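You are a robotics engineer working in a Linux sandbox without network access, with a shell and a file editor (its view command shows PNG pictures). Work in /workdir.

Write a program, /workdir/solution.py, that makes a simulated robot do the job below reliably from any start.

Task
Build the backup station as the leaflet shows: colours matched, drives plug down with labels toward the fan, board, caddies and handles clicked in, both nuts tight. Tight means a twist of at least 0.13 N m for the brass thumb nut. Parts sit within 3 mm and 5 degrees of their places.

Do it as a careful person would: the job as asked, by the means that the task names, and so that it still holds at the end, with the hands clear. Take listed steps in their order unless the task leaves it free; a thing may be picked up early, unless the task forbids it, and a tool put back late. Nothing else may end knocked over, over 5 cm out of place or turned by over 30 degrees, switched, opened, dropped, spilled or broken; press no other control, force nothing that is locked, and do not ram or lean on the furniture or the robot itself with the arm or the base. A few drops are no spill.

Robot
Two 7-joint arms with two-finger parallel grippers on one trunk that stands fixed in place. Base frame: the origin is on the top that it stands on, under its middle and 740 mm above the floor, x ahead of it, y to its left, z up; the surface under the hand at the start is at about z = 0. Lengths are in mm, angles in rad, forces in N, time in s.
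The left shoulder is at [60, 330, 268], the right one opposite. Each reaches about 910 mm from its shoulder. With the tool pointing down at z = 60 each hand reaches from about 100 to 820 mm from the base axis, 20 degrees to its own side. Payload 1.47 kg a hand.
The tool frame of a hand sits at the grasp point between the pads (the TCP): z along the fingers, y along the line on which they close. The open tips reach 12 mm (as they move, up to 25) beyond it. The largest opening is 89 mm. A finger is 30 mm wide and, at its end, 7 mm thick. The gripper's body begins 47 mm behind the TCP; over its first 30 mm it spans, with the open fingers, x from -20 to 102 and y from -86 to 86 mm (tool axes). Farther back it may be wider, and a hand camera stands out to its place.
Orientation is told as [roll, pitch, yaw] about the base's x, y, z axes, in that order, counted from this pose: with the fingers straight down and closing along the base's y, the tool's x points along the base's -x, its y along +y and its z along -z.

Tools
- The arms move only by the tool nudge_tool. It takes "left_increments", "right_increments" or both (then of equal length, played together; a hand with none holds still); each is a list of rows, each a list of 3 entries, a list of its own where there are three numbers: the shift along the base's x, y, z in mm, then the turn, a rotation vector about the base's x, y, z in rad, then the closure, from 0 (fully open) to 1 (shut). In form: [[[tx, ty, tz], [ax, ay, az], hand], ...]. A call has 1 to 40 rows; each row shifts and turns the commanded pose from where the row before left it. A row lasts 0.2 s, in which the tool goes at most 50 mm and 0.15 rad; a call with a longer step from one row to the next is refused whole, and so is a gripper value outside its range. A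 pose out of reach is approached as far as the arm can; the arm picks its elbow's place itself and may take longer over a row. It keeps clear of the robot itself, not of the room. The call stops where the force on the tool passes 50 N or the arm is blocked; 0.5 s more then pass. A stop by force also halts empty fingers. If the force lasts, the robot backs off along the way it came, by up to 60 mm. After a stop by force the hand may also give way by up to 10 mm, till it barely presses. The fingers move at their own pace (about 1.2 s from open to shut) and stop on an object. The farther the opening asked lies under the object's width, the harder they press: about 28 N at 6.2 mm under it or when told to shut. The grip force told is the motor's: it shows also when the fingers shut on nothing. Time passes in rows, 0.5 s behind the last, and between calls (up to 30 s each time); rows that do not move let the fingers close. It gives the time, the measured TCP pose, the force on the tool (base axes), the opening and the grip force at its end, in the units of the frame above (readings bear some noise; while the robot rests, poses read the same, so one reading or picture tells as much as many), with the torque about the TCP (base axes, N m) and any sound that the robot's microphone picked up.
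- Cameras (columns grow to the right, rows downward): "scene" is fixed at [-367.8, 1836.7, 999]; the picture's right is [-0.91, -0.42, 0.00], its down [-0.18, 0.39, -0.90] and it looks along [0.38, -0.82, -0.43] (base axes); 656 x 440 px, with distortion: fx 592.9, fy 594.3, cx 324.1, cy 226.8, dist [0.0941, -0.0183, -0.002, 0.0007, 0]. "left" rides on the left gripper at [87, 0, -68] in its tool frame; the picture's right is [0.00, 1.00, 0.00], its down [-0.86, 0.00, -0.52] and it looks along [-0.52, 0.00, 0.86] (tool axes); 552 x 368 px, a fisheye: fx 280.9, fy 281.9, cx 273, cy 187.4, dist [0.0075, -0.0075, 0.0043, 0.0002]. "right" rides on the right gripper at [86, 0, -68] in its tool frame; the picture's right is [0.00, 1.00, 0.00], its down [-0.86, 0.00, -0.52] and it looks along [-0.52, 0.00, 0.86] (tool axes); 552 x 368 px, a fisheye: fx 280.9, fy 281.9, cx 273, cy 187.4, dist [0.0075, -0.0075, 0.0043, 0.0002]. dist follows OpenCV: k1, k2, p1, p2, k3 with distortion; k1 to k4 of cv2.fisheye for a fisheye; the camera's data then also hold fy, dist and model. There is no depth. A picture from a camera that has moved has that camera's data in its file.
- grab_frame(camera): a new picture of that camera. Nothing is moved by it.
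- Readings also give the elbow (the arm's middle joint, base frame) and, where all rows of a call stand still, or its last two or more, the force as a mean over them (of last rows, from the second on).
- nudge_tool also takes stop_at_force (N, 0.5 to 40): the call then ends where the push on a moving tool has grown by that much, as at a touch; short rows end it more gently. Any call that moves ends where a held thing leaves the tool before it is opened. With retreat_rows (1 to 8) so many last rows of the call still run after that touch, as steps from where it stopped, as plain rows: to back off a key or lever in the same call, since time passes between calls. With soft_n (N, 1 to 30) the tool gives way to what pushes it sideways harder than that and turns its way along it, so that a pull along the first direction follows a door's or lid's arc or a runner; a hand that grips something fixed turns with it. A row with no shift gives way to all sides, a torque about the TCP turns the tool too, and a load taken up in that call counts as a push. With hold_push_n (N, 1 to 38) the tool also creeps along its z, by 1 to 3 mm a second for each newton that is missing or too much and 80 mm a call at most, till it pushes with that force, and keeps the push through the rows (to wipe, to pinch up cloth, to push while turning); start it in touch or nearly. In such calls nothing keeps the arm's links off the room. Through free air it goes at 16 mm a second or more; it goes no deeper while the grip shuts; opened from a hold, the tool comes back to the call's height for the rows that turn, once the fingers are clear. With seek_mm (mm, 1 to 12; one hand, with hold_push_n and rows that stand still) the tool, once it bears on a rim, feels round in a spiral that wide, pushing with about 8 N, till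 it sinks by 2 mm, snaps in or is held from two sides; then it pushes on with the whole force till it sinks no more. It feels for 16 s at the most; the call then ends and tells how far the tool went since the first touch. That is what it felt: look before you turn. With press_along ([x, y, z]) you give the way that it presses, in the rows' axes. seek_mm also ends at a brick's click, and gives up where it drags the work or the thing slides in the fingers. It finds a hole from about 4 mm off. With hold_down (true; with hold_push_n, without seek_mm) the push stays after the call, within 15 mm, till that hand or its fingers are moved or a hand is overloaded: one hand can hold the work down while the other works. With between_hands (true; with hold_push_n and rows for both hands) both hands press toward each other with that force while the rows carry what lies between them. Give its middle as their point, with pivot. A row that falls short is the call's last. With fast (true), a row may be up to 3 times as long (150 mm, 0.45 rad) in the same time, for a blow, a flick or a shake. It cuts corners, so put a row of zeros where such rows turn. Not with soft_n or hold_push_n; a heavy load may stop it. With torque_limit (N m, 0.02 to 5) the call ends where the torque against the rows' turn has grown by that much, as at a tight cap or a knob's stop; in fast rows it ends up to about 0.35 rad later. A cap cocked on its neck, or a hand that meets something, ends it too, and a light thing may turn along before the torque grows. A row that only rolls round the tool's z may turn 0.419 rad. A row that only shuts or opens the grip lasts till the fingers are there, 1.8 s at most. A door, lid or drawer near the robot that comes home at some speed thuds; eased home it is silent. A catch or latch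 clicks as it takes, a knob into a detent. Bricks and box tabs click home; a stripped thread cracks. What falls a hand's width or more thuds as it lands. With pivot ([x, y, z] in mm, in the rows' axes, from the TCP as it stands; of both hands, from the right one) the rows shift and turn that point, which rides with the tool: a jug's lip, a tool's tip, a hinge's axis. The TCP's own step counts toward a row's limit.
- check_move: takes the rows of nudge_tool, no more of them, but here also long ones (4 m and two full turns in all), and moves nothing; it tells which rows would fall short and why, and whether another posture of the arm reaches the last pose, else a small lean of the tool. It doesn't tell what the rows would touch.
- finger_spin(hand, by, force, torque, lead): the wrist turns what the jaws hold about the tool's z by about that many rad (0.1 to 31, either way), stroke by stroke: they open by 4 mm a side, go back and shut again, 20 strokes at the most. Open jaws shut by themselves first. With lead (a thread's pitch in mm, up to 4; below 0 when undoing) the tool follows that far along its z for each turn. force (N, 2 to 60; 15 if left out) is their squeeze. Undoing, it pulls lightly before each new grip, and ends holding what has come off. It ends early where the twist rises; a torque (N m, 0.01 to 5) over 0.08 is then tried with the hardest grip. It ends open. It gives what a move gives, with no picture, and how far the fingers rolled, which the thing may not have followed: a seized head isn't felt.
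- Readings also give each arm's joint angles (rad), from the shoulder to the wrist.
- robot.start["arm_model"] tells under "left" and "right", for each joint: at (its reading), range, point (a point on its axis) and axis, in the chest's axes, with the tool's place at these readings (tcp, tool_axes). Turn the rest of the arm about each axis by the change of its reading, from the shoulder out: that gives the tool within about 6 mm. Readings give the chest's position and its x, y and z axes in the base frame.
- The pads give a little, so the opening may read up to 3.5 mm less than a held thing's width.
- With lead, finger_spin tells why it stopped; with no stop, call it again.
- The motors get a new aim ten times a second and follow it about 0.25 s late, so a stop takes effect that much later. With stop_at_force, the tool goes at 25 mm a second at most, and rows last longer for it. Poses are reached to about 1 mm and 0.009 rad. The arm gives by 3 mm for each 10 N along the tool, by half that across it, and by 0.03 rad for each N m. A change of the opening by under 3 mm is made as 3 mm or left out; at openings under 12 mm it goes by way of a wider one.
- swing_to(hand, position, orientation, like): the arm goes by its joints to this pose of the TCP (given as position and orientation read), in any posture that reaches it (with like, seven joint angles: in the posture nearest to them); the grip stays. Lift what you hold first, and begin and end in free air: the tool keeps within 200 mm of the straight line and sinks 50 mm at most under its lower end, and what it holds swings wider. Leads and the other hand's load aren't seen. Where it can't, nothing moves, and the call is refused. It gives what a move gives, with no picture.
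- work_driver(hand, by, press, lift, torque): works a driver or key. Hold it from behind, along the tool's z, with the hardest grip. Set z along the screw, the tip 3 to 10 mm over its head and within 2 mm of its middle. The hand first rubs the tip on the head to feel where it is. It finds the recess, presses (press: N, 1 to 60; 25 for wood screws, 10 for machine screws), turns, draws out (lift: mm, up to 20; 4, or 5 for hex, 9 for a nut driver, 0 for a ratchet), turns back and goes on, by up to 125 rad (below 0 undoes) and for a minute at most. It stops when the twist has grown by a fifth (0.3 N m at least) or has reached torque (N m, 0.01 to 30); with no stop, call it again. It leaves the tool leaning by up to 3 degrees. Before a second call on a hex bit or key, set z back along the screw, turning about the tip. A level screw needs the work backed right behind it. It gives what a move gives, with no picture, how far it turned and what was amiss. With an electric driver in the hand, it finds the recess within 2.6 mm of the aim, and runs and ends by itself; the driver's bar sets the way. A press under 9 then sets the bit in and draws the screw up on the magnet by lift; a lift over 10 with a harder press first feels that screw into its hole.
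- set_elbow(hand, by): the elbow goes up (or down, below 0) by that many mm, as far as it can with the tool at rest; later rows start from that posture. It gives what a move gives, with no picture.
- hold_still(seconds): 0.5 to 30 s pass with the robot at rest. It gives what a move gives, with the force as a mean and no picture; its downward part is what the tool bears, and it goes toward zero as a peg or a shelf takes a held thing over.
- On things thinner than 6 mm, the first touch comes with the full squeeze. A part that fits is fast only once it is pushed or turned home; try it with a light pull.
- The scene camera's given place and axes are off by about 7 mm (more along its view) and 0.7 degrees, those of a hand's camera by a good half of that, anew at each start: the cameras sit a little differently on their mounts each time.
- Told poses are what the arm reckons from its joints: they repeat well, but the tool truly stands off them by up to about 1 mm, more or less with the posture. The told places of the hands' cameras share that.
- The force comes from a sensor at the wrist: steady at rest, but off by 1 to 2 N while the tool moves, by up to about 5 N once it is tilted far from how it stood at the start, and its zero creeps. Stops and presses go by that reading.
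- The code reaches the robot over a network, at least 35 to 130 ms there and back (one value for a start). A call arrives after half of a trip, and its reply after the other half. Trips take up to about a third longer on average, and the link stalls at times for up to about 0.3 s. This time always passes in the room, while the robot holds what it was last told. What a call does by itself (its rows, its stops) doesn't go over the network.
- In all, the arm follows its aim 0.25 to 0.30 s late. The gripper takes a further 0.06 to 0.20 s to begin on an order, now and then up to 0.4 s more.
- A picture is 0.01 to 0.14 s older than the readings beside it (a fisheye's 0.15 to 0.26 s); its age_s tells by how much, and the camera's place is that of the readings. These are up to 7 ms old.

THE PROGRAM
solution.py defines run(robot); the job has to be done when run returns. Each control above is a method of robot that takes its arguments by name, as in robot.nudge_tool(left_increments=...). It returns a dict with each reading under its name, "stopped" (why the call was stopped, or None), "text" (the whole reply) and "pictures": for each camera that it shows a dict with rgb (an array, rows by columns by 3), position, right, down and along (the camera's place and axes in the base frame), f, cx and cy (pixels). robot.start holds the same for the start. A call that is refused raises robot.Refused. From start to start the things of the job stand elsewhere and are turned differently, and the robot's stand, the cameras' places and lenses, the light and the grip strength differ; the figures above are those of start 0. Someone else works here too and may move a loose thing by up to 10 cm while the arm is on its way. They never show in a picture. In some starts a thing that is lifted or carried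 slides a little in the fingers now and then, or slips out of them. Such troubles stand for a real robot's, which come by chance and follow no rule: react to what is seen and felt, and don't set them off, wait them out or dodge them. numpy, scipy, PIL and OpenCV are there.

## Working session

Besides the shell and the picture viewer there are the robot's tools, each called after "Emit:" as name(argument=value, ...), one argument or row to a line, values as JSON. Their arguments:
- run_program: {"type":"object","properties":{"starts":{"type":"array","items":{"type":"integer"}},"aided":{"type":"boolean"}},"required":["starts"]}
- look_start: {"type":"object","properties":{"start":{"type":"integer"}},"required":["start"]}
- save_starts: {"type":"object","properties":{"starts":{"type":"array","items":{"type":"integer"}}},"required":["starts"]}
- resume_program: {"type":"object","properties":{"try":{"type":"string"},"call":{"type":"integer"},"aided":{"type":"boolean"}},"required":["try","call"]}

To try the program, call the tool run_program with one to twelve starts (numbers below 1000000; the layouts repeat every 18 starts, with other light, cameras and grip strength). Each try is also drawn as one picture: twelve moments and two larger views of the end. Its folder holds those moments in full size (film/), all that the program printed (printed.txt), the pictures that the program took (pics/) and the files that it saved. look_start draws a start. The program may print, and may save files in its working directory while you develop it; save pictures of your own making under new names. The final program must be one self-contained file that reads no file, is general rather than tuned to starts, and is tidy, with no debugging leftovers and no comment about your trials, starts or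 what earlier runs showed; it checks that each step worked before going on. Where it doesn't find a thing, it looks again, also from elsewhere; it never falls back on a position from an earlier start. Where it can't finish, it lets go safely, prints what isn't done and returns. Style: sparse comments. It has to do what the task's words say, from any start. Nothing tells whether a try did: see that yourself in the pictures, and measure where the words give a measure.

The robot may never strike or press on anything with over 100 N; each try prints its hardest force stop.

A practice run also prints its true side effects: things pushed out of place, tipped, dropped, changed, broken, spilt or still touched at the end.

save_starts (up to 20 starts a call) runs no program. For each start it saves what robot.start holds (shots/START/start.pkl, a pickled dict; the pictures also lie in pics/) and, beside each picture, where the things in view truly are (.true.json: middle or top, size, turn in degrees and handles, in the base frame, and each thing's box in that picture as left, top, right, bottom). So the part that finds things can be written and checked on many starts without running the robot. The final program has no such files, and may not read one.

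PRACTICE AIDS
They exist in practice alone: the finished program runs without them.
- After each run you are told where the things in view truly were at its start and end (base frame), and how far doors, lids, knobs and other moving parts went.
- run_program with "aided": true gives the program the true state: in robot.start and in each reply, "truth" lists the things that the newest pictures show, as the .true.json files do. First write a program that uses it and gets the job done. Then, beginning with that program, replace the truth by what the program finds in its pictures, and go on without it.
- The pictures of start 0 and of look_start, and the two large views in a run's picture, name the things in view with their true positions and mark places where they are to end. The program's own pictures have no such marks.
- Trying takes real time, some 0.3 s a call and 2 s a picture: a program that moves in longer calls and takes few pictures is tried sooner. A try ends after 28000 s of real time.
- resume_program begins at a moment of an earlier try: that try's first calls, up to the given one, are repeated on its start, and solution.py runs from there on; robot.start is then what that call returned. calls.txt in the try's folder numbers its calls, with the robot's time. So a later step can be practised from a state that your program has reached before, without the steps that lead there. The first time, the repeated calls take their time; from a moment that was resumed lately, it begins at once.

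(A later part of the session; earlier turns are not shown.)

View /tmp/m_scene_0.png

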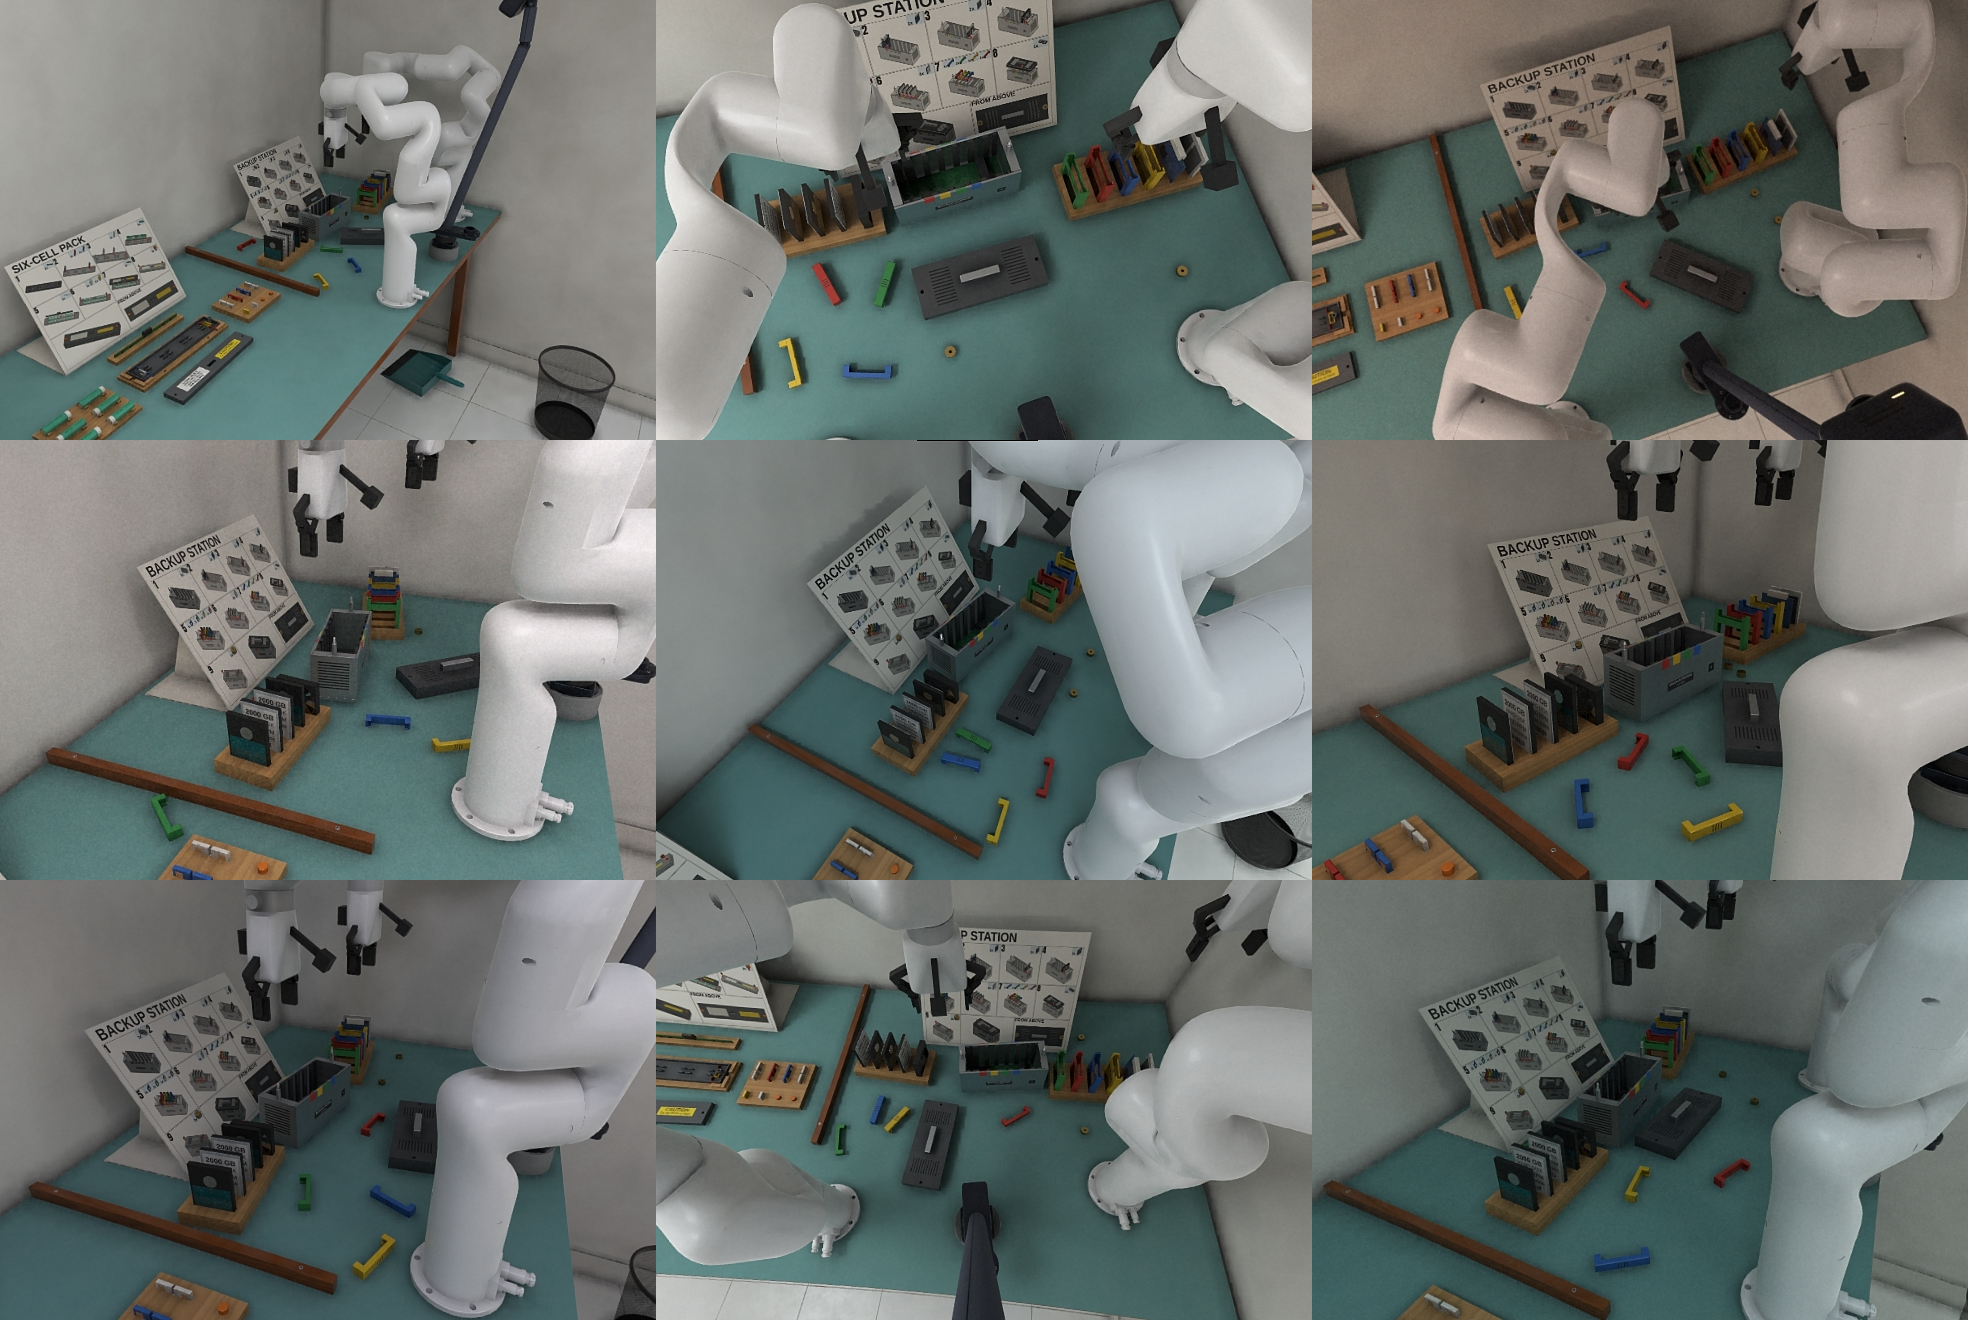

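View /tmp/m_left_0.png

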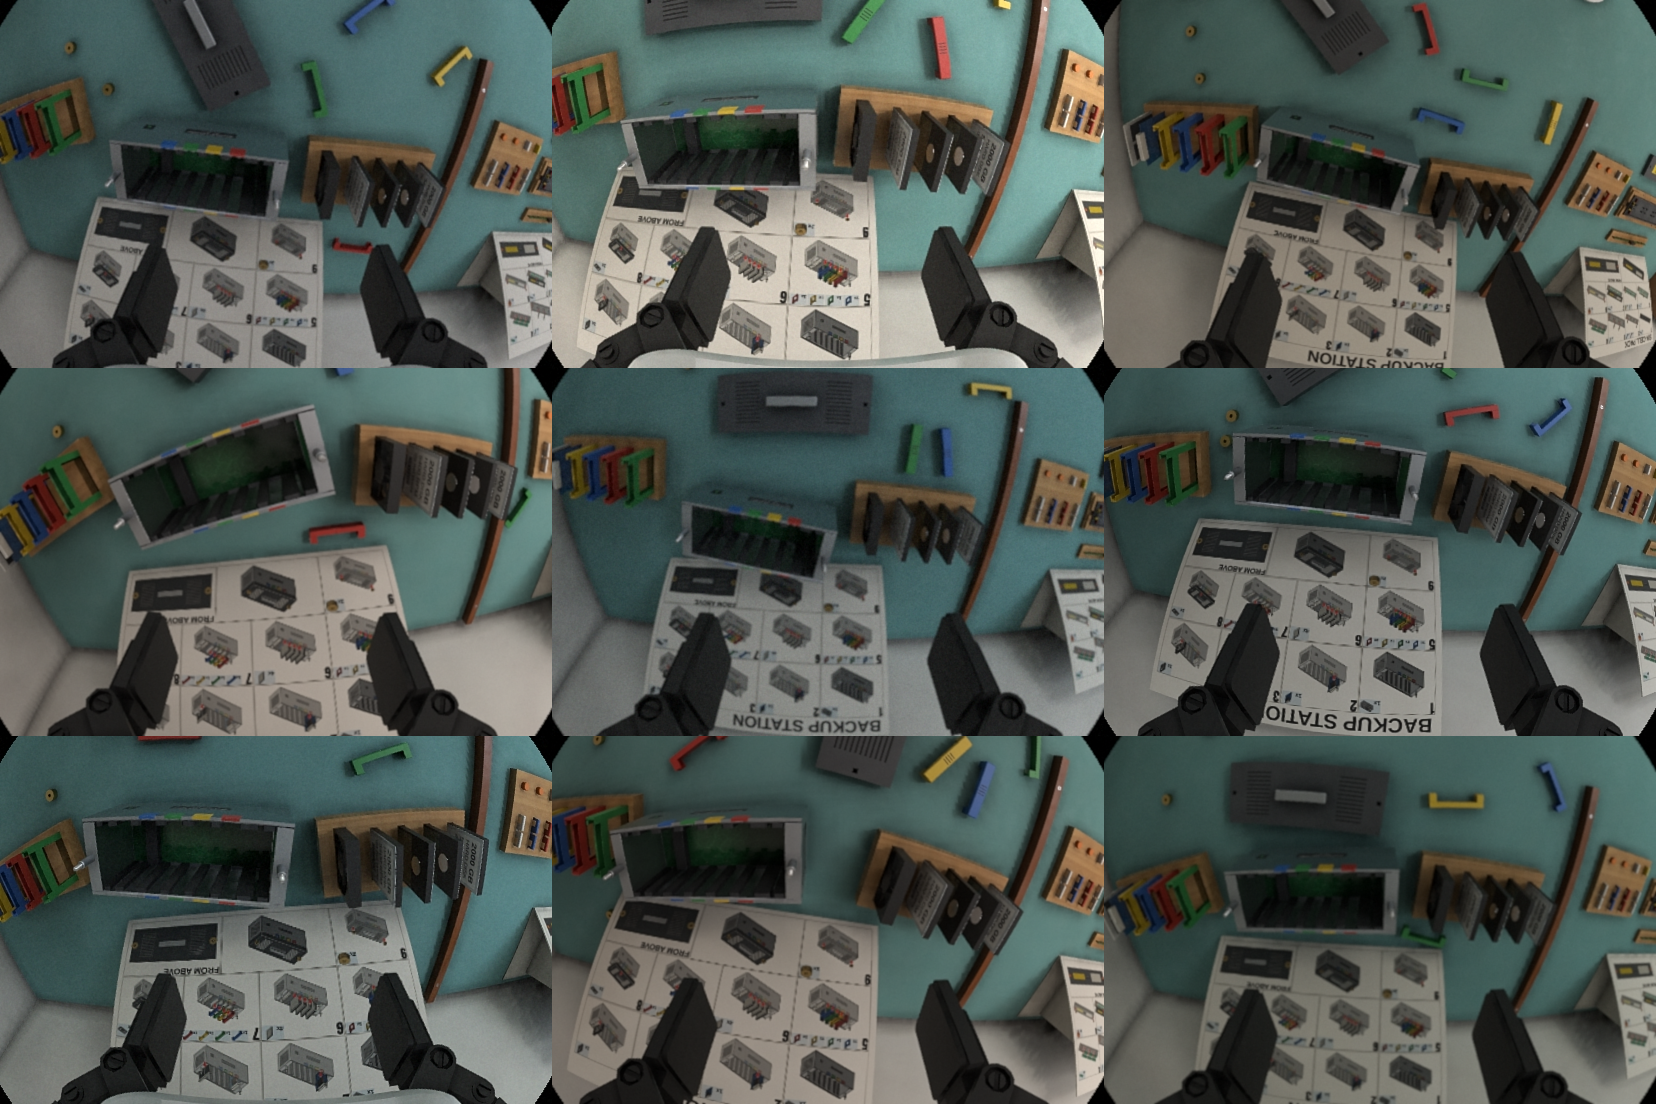

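View /tmp/m_scene_1.png

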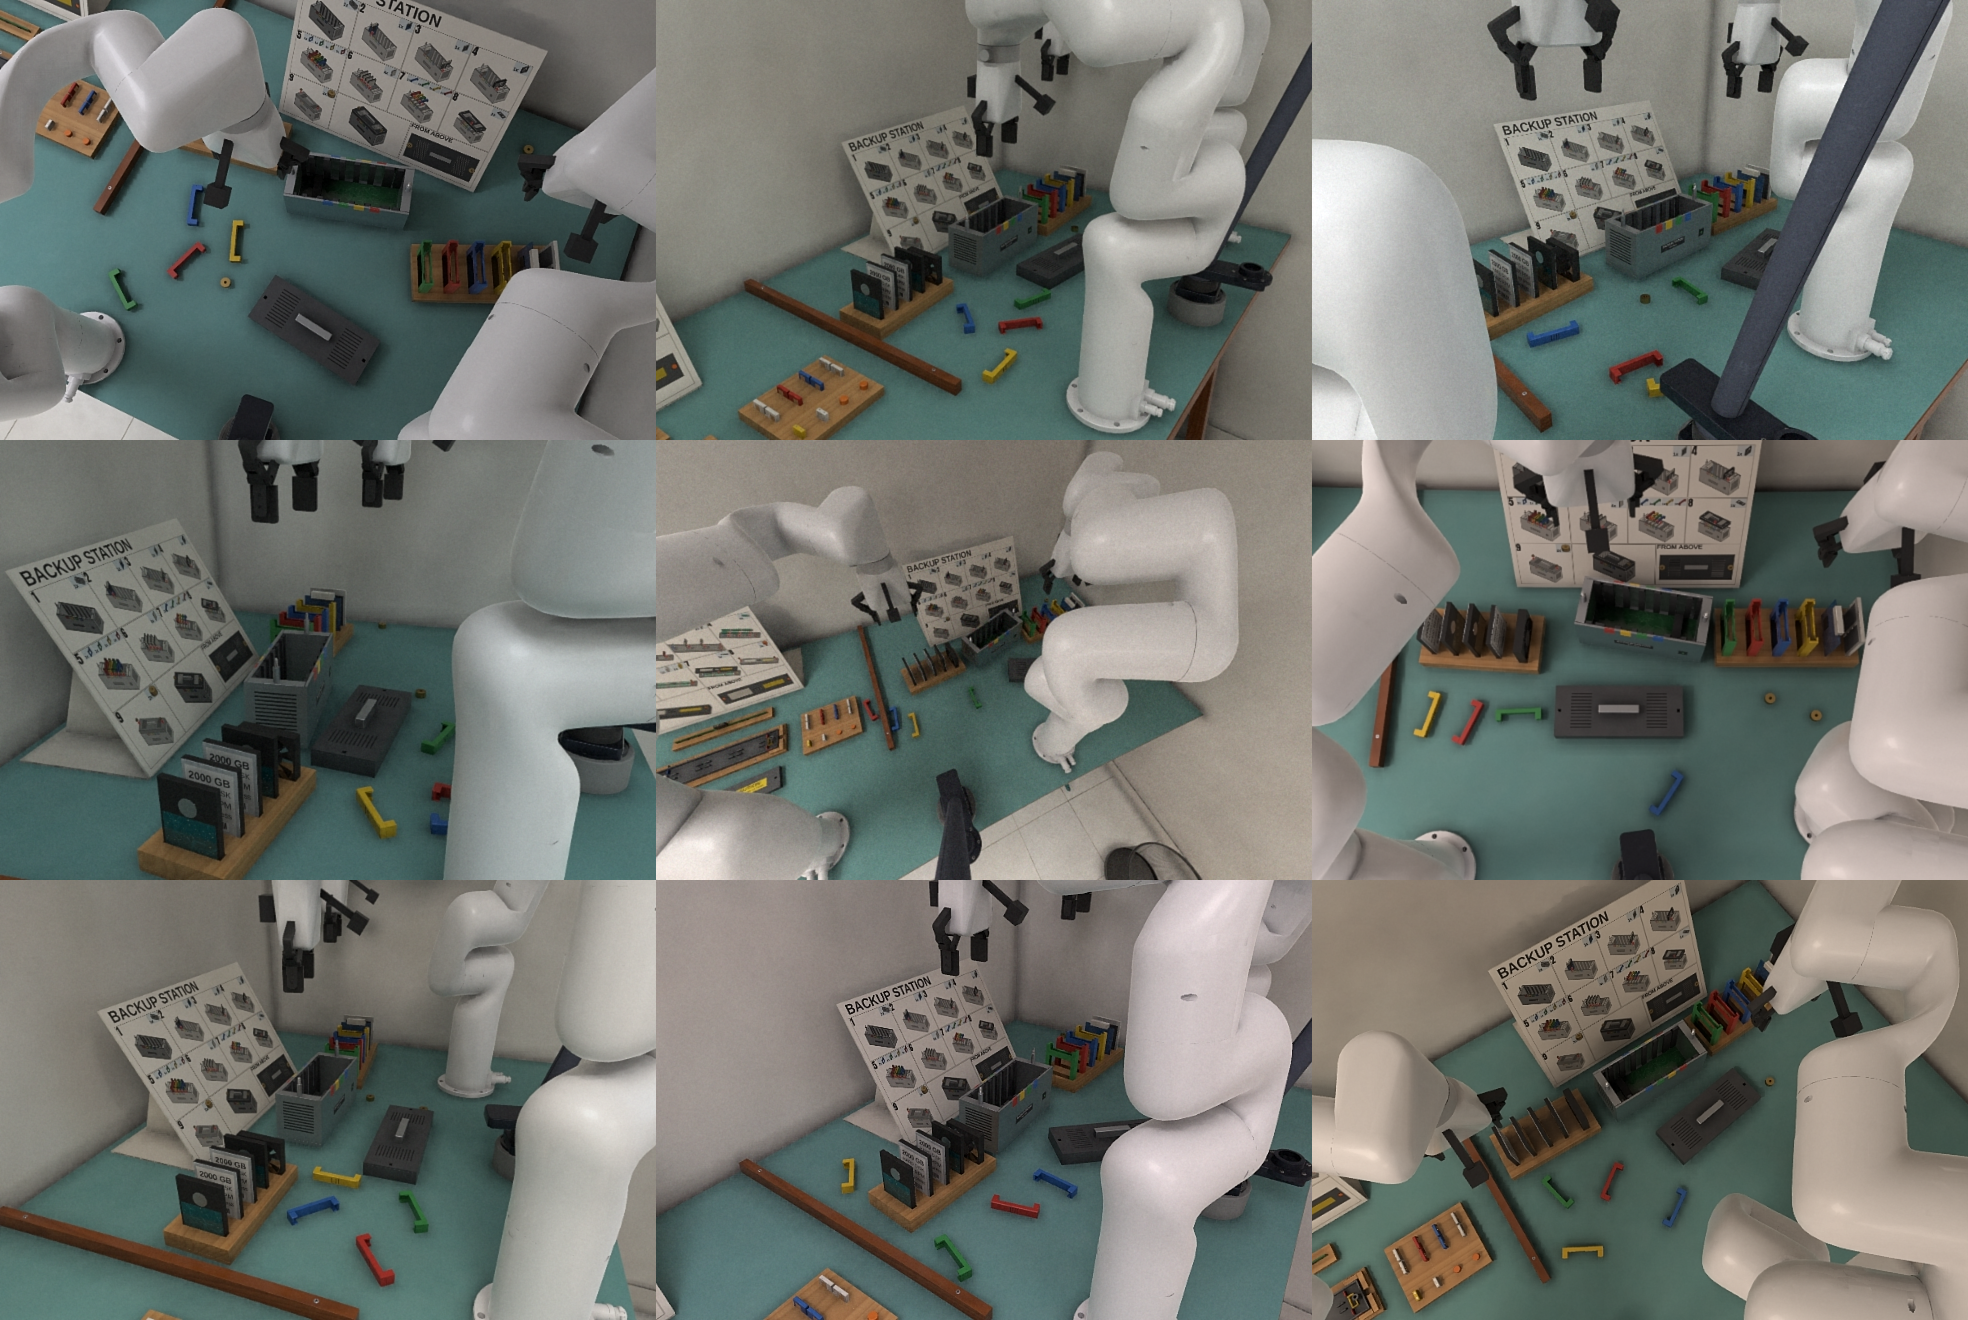

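View /tmp/m_left_1.png

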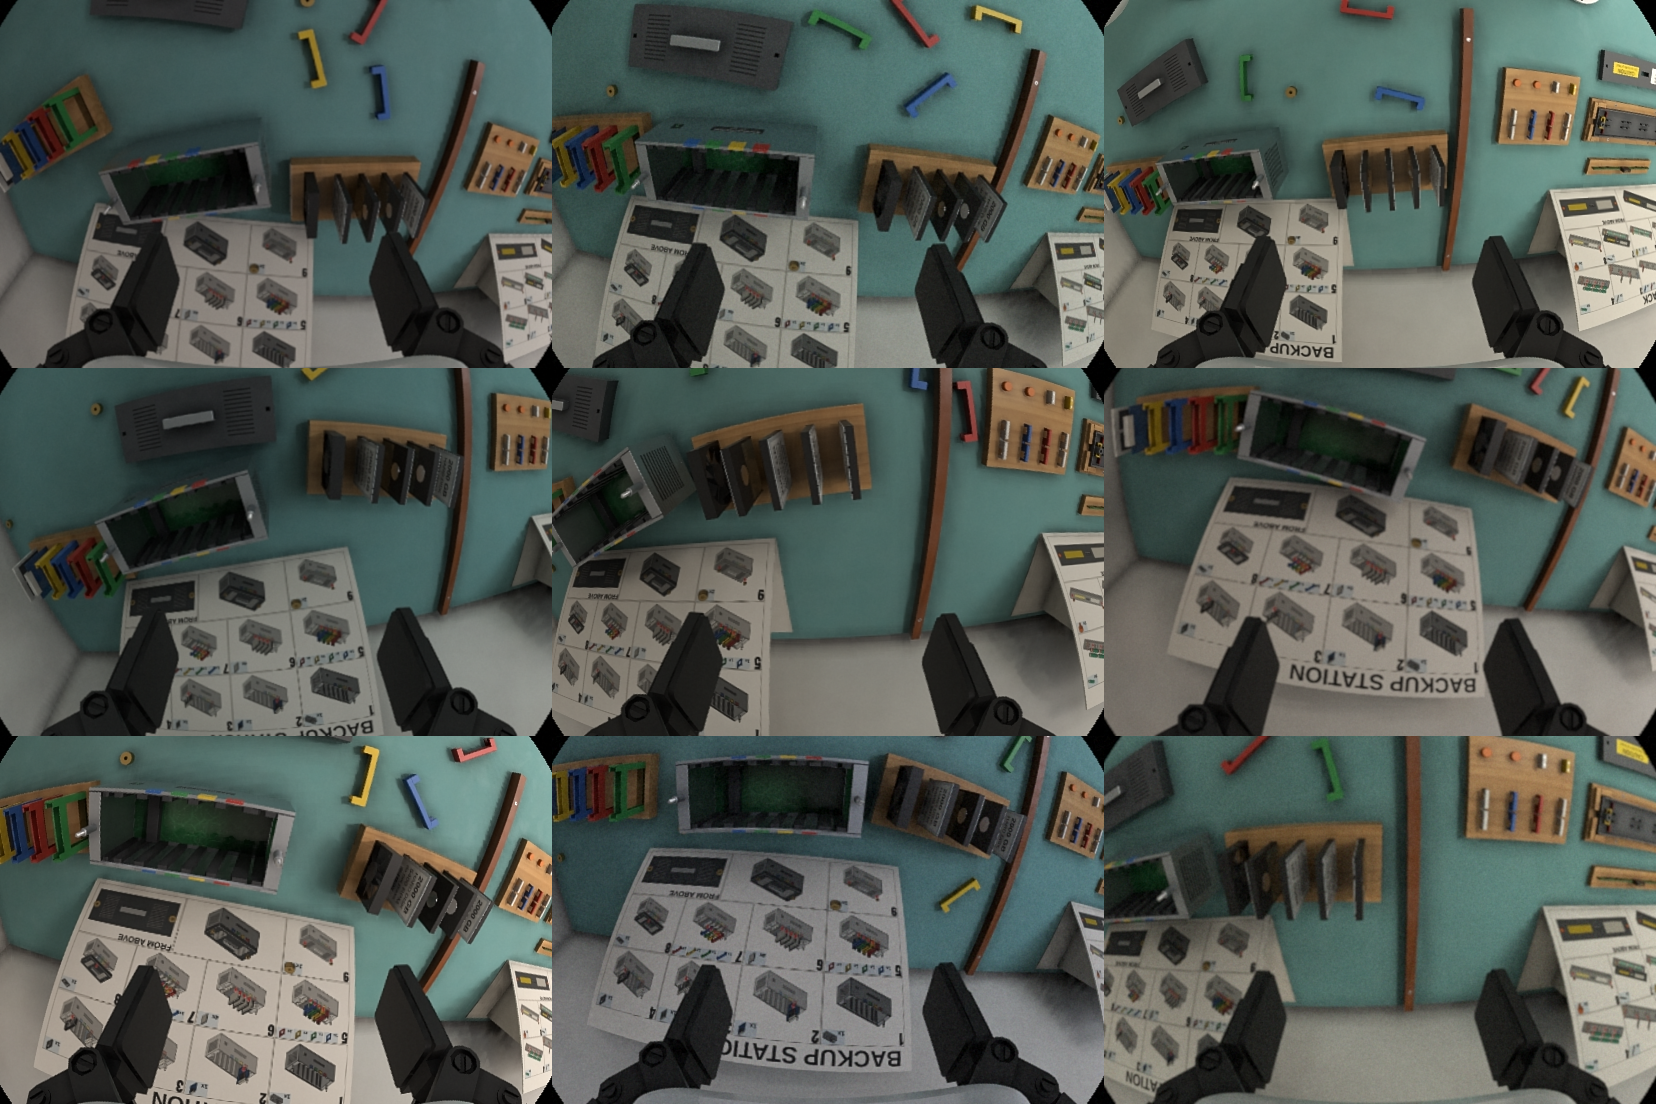

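View /tmp/m_right_0.png

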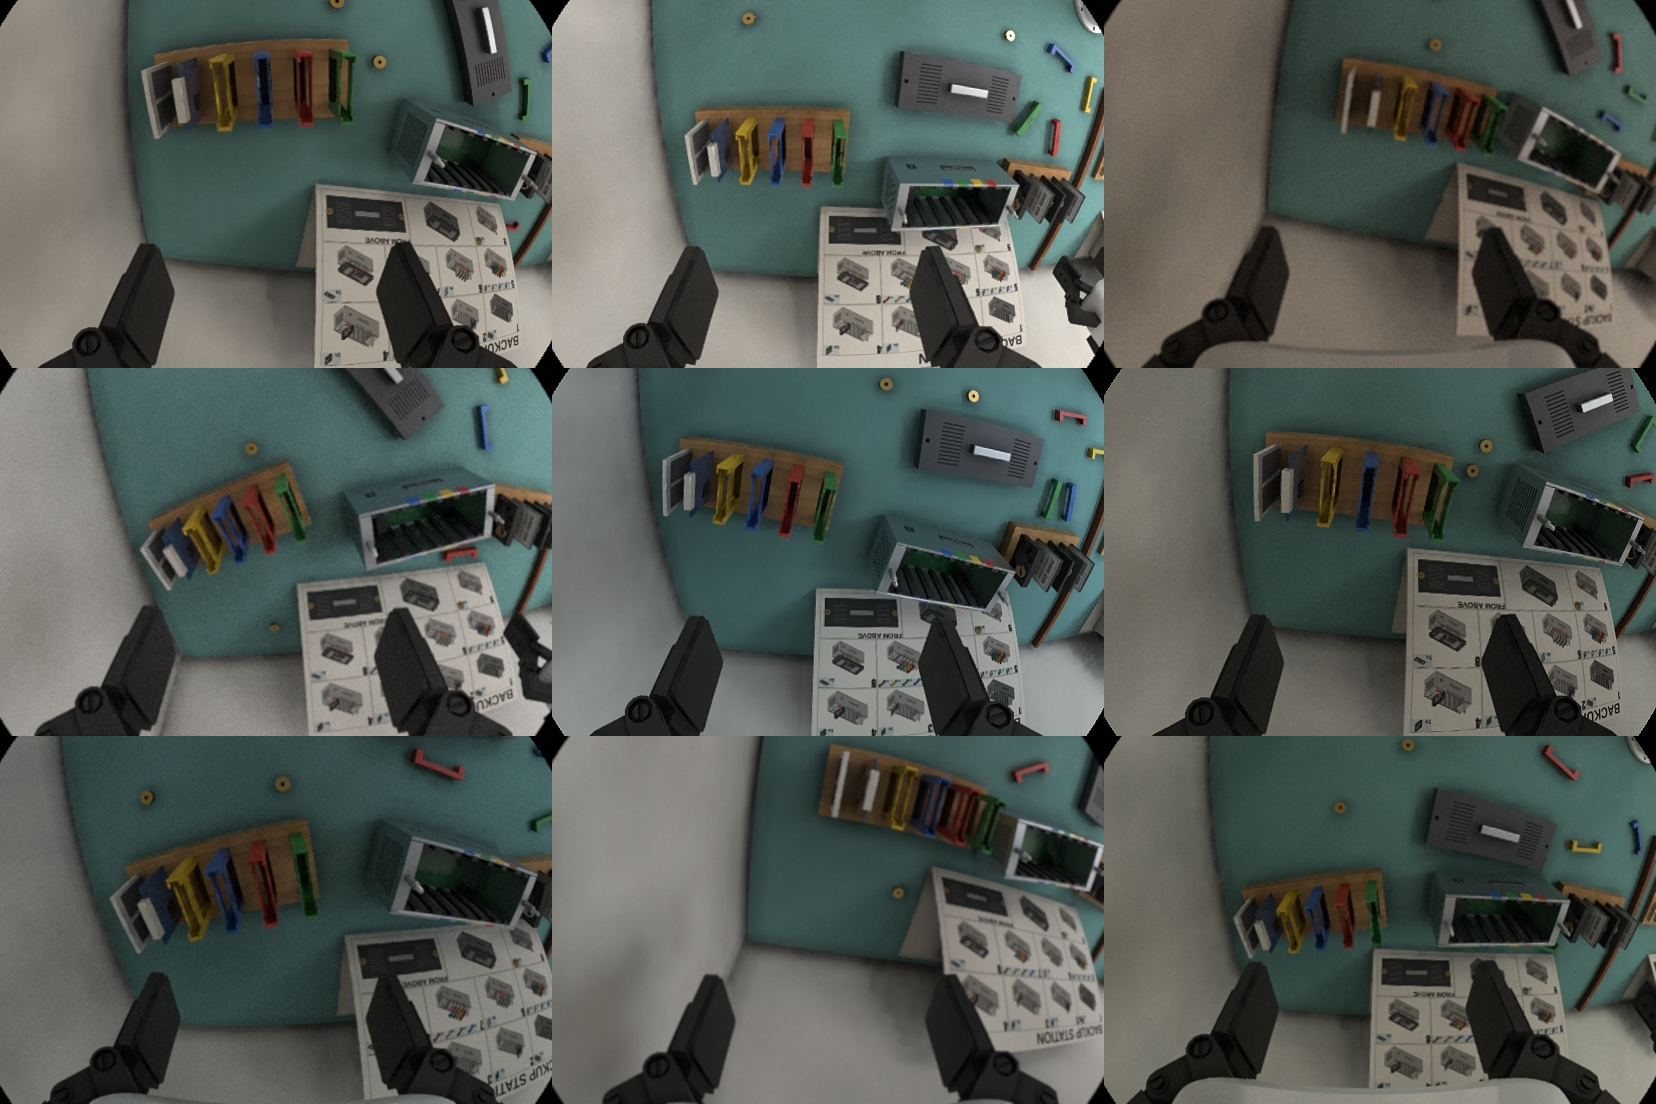

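```bash
cd /workdir; cat > /tmp/t.py <<'E'
import json,pickle,collections
D=collections.defaultdict(list)
for i in range(18):
    s=pickle.load(open(f'shots/{i}/start.pkl','rb'))
    seen={}
    for c in ['scene','left','right']:
        for t in json.load(open(f'shots/{i}/pics/000_{c}.true.json'))['things']:
            seen[(t['name'],tuple(t['centre']))]=t
    print(i,s['left_position'],s['right_position'],s['chest position'],s['arm_model']['left']['point'][0],s['pictures']['left']['f'],s['pictures']['right']['f'],s['pictures']['left']['rgb'].shape)
    for t in seen.values(): D[t['name']].append((i,t))
for n,l in D.items():
    print(n,l[0][1]['size'])
    print('   '+' | '.join(f"{i}:{[int(x) for x in t['centre']]} {t['yaw']:.0f} {t['tilt']}" for i,t in l))
E
python3 /tmp/t.py
```

```text
0 [383.8, 79.0, 320.2] [401.9, -311.8, 323.6] [0.1, 0.2, 268.0] [60.0, 330.0, 0.0] 280.9 280.9 (368, 552, 3)
1 [445.2, 125.1, 284.7] [318.9, -227.3, 377.9] [0.1, 0.0, 268.1] [60.0, 330.0, 0.0] 280.9 280.9 (368, 552, 3)
2 [319.1, -28.2, 384.0] [350.2, -429.3, 383.2] [0.1, -0.0, 268.0] [60.0, 330.0, 0.0] 280.9 280.9 (368, 552, 3)
3 [441.6, 138.4, 293.3] [362.4, -148.6, 360.5] [0.1, 0.0, 267.9] [60.0, 330.0, 0.0] 280.9 280.9 (368, 552, 3)
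4 [382.2, 84.4, 377.9] [326.5, -215.9, 356.3] [-0.0, 0.1, 267.9] [60.0, 330.0, 0.0] 280.9 280.9 (368, 552, 3)
5 [461.7, 30.6, 342.2] [415.9, -334.8, 323.7] [0.0, 0.1, 268.2] [60.0, 330.0, 0.0] 280.9 280.9 (368, 552, 3)
6 [441.8, 135.1, 283.4] [413.2, -208.4, 286.2] [-0.0, 0.1, 268.1] [60.0, 330.0, 0.0] 280.9 280.9 (368, 552, 3)
7 [390.1, 35.1, 297.3] [393.5, -470.0, 365.8] [0.1, 0.1, 267.9] [60.0, 330.0, 0.0] 280.9 280.9 (368, 552, 3)
8 [383.3, 78.3, 346.5] [323.4, -220.7, 375.1] [0.1, 0.1, 268.0] [60.0, 330.0, 0.0] 280.9 280.9 (368, 552, 3)
9 [379.2, 98.2, 322.5] [438.6, -322.4, 355.6] [0.0, 0.1, 268.1] [60.0, 330.0, 0.0] 280.9 280.9 (368, 552, 3)
10 [378.3, 102.1, 306.0] [484.3, -415.6, 342.5] [0.1, -0.0, 268.1] [60.0, 330.0, 0.0] 280.9 280.9 (368, 552, 3)
11 [320.2, -24.2, 384.7] [393.3, -505.8, 326.2] [-0.0, -0.1, 267.8] [60.0, 330.0, 0.0] 280.9 280.9 (368, 552, 3)
12 [366.5, 138.1, 341.5] [355.2, -166.1, 321.1] [-0.1, 0.0, 268.0] [60.0, 330.0, 0.0] 280.9 280.9 (368, 552, 3)
13 [462.7, -2.3, 292.8] [394.6, -474.4, 304.1] [0.2, 0.1, 267.9] [60.0, 330.0, 0.0] 280.9 280.9 (368, 552, 3)
14 [462.4, 1.7, 380.0] [398.6, -357.2, 293.5] [-0.2, -0.2, 268.0] [60.0, 330.0, 0.0] 280.9 280.9 (368, 552, 3)
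15 [390.1, -32.7, 308.2] [397.0, -502.6, 308.2] [0.0, 0.1, 268.0] [60.0, 330.0, 0.0] 280.9 280.9 (368, 552, 3)
16 [462.8, 19.3, 348.8] [417.9, -403.7, 367.5] [0.1, -0.0, 268.2] [60.0, 330.0, 0.0] 280.9 280.9 (368, 552, 3)
17 [462.7, -12.2, 293.1] [363.5, -528.2, 356.1] [-0.0, -0.1, 267.9] [60.0, 330.0, 0.0] 280.9 280.9 (368, 552, 3)
backup station housing [224.0, 90.0, 135.0]
   0:[458, -16, 68] -98 0 | 1:[476, 3, 68] -91 0 | 2:[418, -93, 68] -106 0 | 3:[426, 80, 68] -73 0 | 4:[481, -20, 68] -103 0 | 5:[462, -34, 68] -98 0 | 6:[434, 38, 68] -96 0 | 7:[390, -96, 68] -92 0 | 8:[451, -8, 68] -91 0 | 9:[473, -23, 68] 99 0 | 10:[446, -23, 68] -96 0 | 11:[433, -309, 68] -86 0 | 12:[429, 10, 68] -75 0 | 13:[478, -301, 68] -70 0 | 14:[430, -62, 68] -108 0 | 15:[373, -129, 68] -102 0 | 16:[403, -47, 68] -94 0 | 17:[483, -367, 68] 91 0
backup drive [10.0, 70.0, 100.0]
   0:[498, 317, 56] -94 0 | 0:[495, 279, 56] 86 0 | 0:[493, 241, 56] 86 0 | 0:[490, 204, 56] -94 0 | 1:[491, 325, 56] -94 0 | 1:[489, 287, 56] 86 0 | 1:[486, 249, 56] 86 0 | 1:[483, 211, 56] -94 0 | 2:[519, 235, 56] -99 0 | 2:[513, 197, 56] 81 0 | 2:[507, 160, 56] 81 0 | 2:[502, 122, 56] -99 0 | 3:[418, 429, 56] -88 0 | 3:[419, 391, 56] 92 0 | 3:[420, 353, 56] 92 0 | 3:[421, 315, 56] -88 0 | 4:[481, 312, 56] -94 0 | 4:[478, 274, 56] 86 0 | 4:[475, 236, 56] 86 0 | 4:[473, 198, 56] -94 0 | 5:[527, 304, 56] -99 0 | 5:[520, 266, 56] 81 0 | 5:[514, 229, 56] 81 0 | 5:[508, 192, 56] -99 0 | 6:[431, 376, 56] -80 0 | 6:[437, 339, 56] 100 0 | 6:[443, 301, 56] 100 0 | 6:[450, 264, 56] -80 0 | 7:[474, 274, 56] -104 0 | 7:[465, 237, 56] 76 0 | 7:[455, 201, 56] 76 0 | 7:[446, 164, 56] -104 0 | 8:[482, 325, 56] -96 0 | 8:[478, 287, 56] 84 0 | 8:[475, 249, 56] 84 0 | 8:[471, 211, 56] -96 0 | 9:[522, 310, 56] -88 0 | 9:[523, 272, 56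] 92 0 | 9:[525, 234, 56] 92 0 | 9:[526, 196, 56] -88 0 | 10:[511, 345, 56] -96 0 | 10:[507, 307, 56] 84 0 | 10:[503, 270, 56] 84 0 | 10:[499, 232, 56] -96 0 | 11:[442, 70, 56] -85 0 | 11:[446, 32, 56] 95 0 | 11:[449, -6, 56] 95 0 | 11:[453, -43, 56] -85 0 | 12:[357, 370, 56] -90 0 | 12:[357, 332, 56] 90 0 | 12:[357, 294, 56] 90 0 | 12:[357, 256, 56] -90 0 | 13:[432, 24, 56] -82 0 | 13:[438, -14, 56] 98 0 | 13:[443, -52, 56] 98 0 | 13:[449, -89, 56] -82 0 | 14:[460, 307, 56] -102 0 | 14:[452, 270, 56] 78 0 | 14:[445, 233, 56] 78 0 | 14:[437, 196, 56] -102 0 | 15:[473, 253, 56] -104 0 | 15:[463, 216, 56] 76 0 | 15:[454, 180, 56] 76 0 | 15:[445, 143, 56] -104 0 | 16:[442, 277, 56] -102 0 | 16:[433, 240, 56] 78 0 | 16:[425, 202, 56] 78 0 | 16:[417, 165, 56] -102 0 | 17:[492, -33, 56] -91 0 | 17:[492, -71, 56] 89 0 | 17:[491, -109, 56] 89 0 | 17:[491, -147, 56] -91 0
case fan [15.0, 79.0, 79.0]
   0:[487, 160, 46] -94 0 | 1:[480, 167, 46] -94 0 | 2:[495, 79, 46] -99 0 | 3:[423, 271, 46] -88 0 | 4:[470, 154, 46] -94 0 | 5:[501, 148, 46] -99 0 | 6:[457, 220, 46] -80 0 | 7:[435, 121, 46] -104 0 | 8:[466, 167, 46] -96 0 | 9:[528, 153, 46] -88 0 | 10:[494, 188, 46] -96 0 | 11:[457, -87, 46] -85 0 | 12:[358, 212, 46] -90 0 | 13:[455, -133, 46] -82 0 | 14:[428, 153, 46] -102 0 | 15:[434, 100, 46] -104 0 | 16:[408, 122, 46] -102 0 | 17:[490, -191, 46] -91 0
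dust filter [6.0, 79.0, 98.0]
   0:[384, -446, 55] -87 0 | 1:[388, -412, 55] -93 0 | 2:[356, -470, 55] -99 0 | 3:[501, -325, 55] -68 0 | 4:[331, -425, 55] -103 0 | 5:[415, -473, 55] -99 0 | 6:[483, -383, 55] -78 0 | 7:[323, -455, 55] -100 0 | 8:[475, -433, 55] -84 0 | 9:[439, -401, 55] -72 0 | 10:[408, -402, 55] -96 0 | 11:[483, -695, 55] -88 0 | 12:[533, -350, 55] -84 0 | 13:[497, -668, 55] -87 0 | 14:[362, -418, 55] -98 0 | 15:[328, -514, 55] -95 0 | 16:[328, -474, 55] -101 0 | 17:[527, -744, 55] -85 0
station lid [224.0, 90.0, 42.0]
   0:[270, -6, 21] 24 0 | 1:[297, 10, 21] -92 0 | 2:[177, -114, 21] -146 0 | 3:[210, -4, 21] -134 0 | 4:[290, 35, 21] 87 0 | 5:[284, -24, 21] 119 0 | 6:[197, 14, 21] -79 0 | 7:[204, 99, 21] 165 0 | 8:[324, -21, 21] -99 0 | 9:[214, -42, 21] -104 0 | 10:[286, -54, 21] 75 0 | 11:[269, -451, 21] 105 0 | 12:[299, 25, 21] -85 0 | 13:[303, -415, 21] -112 0 | 14:[280, 2, 21] -98 0 | 15:[206, -42, 21] -100 0 | 16:[190, -70, 21] -142 0 | 17:[342, -430, 21] -81 0
red caddy [15.0, 79.0, 92.0]
   0:[376, -278, 52] -87 0 | 1:[396, -243, 52] -93 0 | 2:[382, -303, 52] -99 0 | 3:[438, -168, 52] -68 0 | 4:[368, -260, 52] -103 0 | 5:[440, -306, 52] -99 0 | 6:[447, -218, 52] -78 0 | 7:[351, -289, 52] -100 0 | 8:[457, -265, 52] -84 0 | 9:[388, -240, 52] -72 0 | 10:[425, -233, 52] -96 0 | 11:[477, -526, 52] -88 0 | 12:[515, -182, 52] -84 0 | 13:[487, -499, 52] -87 0 | 14:[385, -251, 52] -98 0 | 15:[343, -346, 52] -95 0 | 16:[361, -308, 52] -101 0 | 17:[513, -575, 52] -85 0
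red caddy handle [15.0, 79.0, 20.0]
   0:[651, 238, 8] -12 90 | 1:[369, 267, 10] -76 0 | 2:[225, 40, 8] 107 90 | 3:[525, 229, 8] -171 90 | 4:[195, 230, 8] -172 90 | 5:[390, 162, 8] -165 90 | 6:[292, 9, 8] -7 90 | 7:[262, -121, 8] -153 90 | 8:[187, 100, 8] -26 90 | 9:[261, 226, 8] 65 90 | 10:[263, 218, 8] -48 90 | 11:[190, -42, 8] -10 90 | 12:[126, 136, 8] -86 90 | 13:[372, 178, 8] 105 90 | 14:[299, 267, 8] -121 90 | 15:[240, 258, 8] 28 90 | 16:[275, 185, 8] 101 90 | 17:[330, -179, 8] 36 90
yellow caddy [15.0, 79.0, 92.0]
   0:[381, -367, 52] -87 0 | 1:[392, -333, 52] -93 0 | 2:[368, -392, 52] -99 0 | 3:[472, -252, 52] -68 0 | 4:[348, -348, 52] -103 0 | 5:[426, -395, 52] -99 0 | 6:[466, -306, 52] -78 0 | 7:[336, -377, 52] -100 0 | 8:[467, -354, 52] -84 0 | 9:[415, -326, 52] -72 0 | 10:[416, -323, 52] -96 0 | 11:[480, -616, 52] -88 0 | 12:[524, -272, 52] -84 0 | 13:[492, -589, 52] -87 0 | 14:[373, -340, 52] -98 0 | 15:[335, -436, 52] -95 0 | 16:[343, -396, 52] -101 0 | 17:[521, -665, 52] -85 0
yellow caddy handle [15.0, 79.0, 20.0]
   0:[305, 356, 8] -132 90 | 1:[258, 356, 8] -89 90 | 2:[359, 283, 10] -97 0 | 3:[148, 218, 8] 127 90 | 4:[244, 350, 8] -173 90 | 5:[220, 227, 8] 154 90 | 6:[172, 350, 8] 164 90 | 7:[278, 189, 10] -132 0 | 8:[332, 192, 8] 4 90 | 9:[325, 150, 8] 106 90 | 10:[241, 341, 8] 177 90 | 11:[128, -60, 8] 151 90 | 12:[217, 209, 8] 42 90 | 13:[269, 59, 8] -91 90 | 14:[322, 335, 8] -112 90 | 15:[311, 84, 8] 79 90 | 16:[573, 256, 8] -140 90 | 17:[240, -58, 8] -30 90
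green caddy [15.0, 79.0, 92.0]
   0:[374, -233, 52] -87 0 | 1:[398, -199, 52] -93 0 | 2:[389, -259, 52] -99 0 | 3:[421, -127, 52] -68 0 | 4:[378, -216, 52] -103 0 | 5:[446, -261, 52] -99 0 | 6:[438, -174, 52] -78 0 | 7:[359, -244, 52] -100 0 | 8:[452, -220, 52] -84 0 | 9:[374, -197, 52] -72 0 | 10:[429, -189, 52] -96 0 | 11:[476, -481, 52] -88 0 | 12:[510, -138, 52] -84 0 | 13:[485, -454, 52] -87 0 | 14:[392, -206, 52] -98 0 | 15:[348, -301, 52] -95 0 | 16:[369, -264, 52] -101 0 | 17:[510, -530, 52] -85 0
green caddy handle [15.0, 79.0, 20.0]
   0:[363, 141, 8] 107 90 | 1:[337, 171, 10] -124 0 | 2:[297, 140, 8] -7 90 | 3:[465, 567, 8] 60 90 | 4:[359, 219, 10] -95 0 | 5:[302, 142, 8] -120 90 | 6:[327, 267, 8] -154 90 | 7:[235, 330, 8] 93 90 | 8:[563, 160, 8] -18 90 | 9:[174, 315, 8] 139 90 | 10:[282, 123, 8] 154 90 | 11:[286, -247, 8] -96 90 | 12:[194, 4, 8] 171 90 | 13:[289, -158, 8] 91 90 | 14:[300, 179, 8] -5 90 | 15:[188, 152, 8] -163 90 | 16:[310, 327, 8] -119 90 | 17:[371, -73, 8] 104 90
blue caddy [15.0, 79.0, 92.0]
   0:[378, -323, 52] -87 0 | 1:[394, -288, 52] -93 0 | 2:[375, -348, 52] -99 0 | 3:[455, -210, 52] -68 0 | 4:[358, -304, 52] -103 0 | 5:[433, -350, 52] -99 0 | 6:[457, -262, 52] -78 0 | 7:[344, -333, 52] -100 0 | 8:[462, -310, 52] -84 0 | 9:[402, -283, 52] -72 0 | 10:[420, -278, 52] -96 0 | 11:[479, -571, 52] -88 0 | 12:[519, -227, 52] -84 0 | 13:[490, -544, 52] -87 0 | 14:[379, -295, 52] -98 0 | 15:[339, -391, 52] -95 0 | 16:[352, -352, 52] -101 0 | 17:[517, -620, 52] -85 0
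blue caddy handle [15.0, 79.0, 20.0]
   0:[249, 212, 8] -137 90 | 1:[204, 239, 8] 160 90 | 2:[371, 72, 8] 163 90 | 3:[272, 212, 8] -70 90 | 4:[360, 276, 10] -79 0 | 5:[373, 295, 8] 45 90 | 6:[183, 226, 8] 73 90 | 7:[311, 241, 10] -105 0 | 8:[291, 351, 8] 123 90 | 9:[367, 252, 8] 104 90 | 10:[363, 248, 8] -138 90 | 11:[333, 10, 8] 167 90 | 12:[114, 190, 8] 109 90 | 13:[313, 112, 8] -93 90 | 14:[131, -59, 8] -132 90 | 15:[336, 173, 8] -55 90 | 16:[239, 98, 8] -100 90 | 17:[217, -261, 8] -148 90
```

```bash
cd /workdir; cat > solution.py <<'E'
import numpy as np, pickle, os, sys, time
from scipy.spatial.transform import Rotation as Rot
R0=np.diag([-1.,1,-1])
def rpy(o): return Rot.from_euler('xyz',o).as_matrix()@R0
class B:
    def __init__(s,robot):
        s.r=robot; s.last=robot.start; s.n=0; s.shots=[]
    def pose(s,h): return np.array(s.last[h+'_position'],float), rpy(s.last[h+'_orientation'])
    def go(s,h,p,R,g=0):
        p0,Rr=s.pose(h); d=np.array(p)-p0; w=Rot.from_matrix(R@Rr.T).as_rotvec()
        n=int(max(np.linalg.norm(d)/35,np.linalg.norm(w)/0.12))+1
        rows=[[list(d/n),list(w/n),g]]*n+[[[0,0,0],[0,0,0],g]]
        s.last=s.r.nudge_tool(**{h+'_increments':rows})
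        if s.last['stopped']: print('stopped',s.last['stopped'])
        return s.last
    def shot(s,h,tag):
        r=s.r.grab_frame(camera=h); s.shots.append((tag,r['pictures'][h],{k:v for k,v in s.last.items() if k!='pictures'}))
        return r
def run(robot):
    print(os.getcwd(), os.path.exists('/workdir/shots'), sys.version, os.cpu_count())
    print([a for a in dir(robot)])
    b=B(robot)
    r=b.go('right',[300,-450,330],rpy([0,0,0]))
    print({k:(v if k!='pictures' else list(v)) for k,v in r.items()})
    for y in (100,0,-100):
        b.go('left',[560,y,300],rpy([0,-0.35,0])); r=b.shot('left','leaf')
    print({k:(v if k!='pictures' else list(v)) for k,v in r.items()})
    for y in (-100,0,100):
        b.go('left',[560,y,215],rpy([0,-0.1,0])); b.shot('left','leaf')
    print(robot.check_move(left_increments=[[[0,-400,0],[0,0,0],0]]))
    pickle.dump(b.shots,open('shots.pkl','wb'))
E
```

```text
(no output)
```

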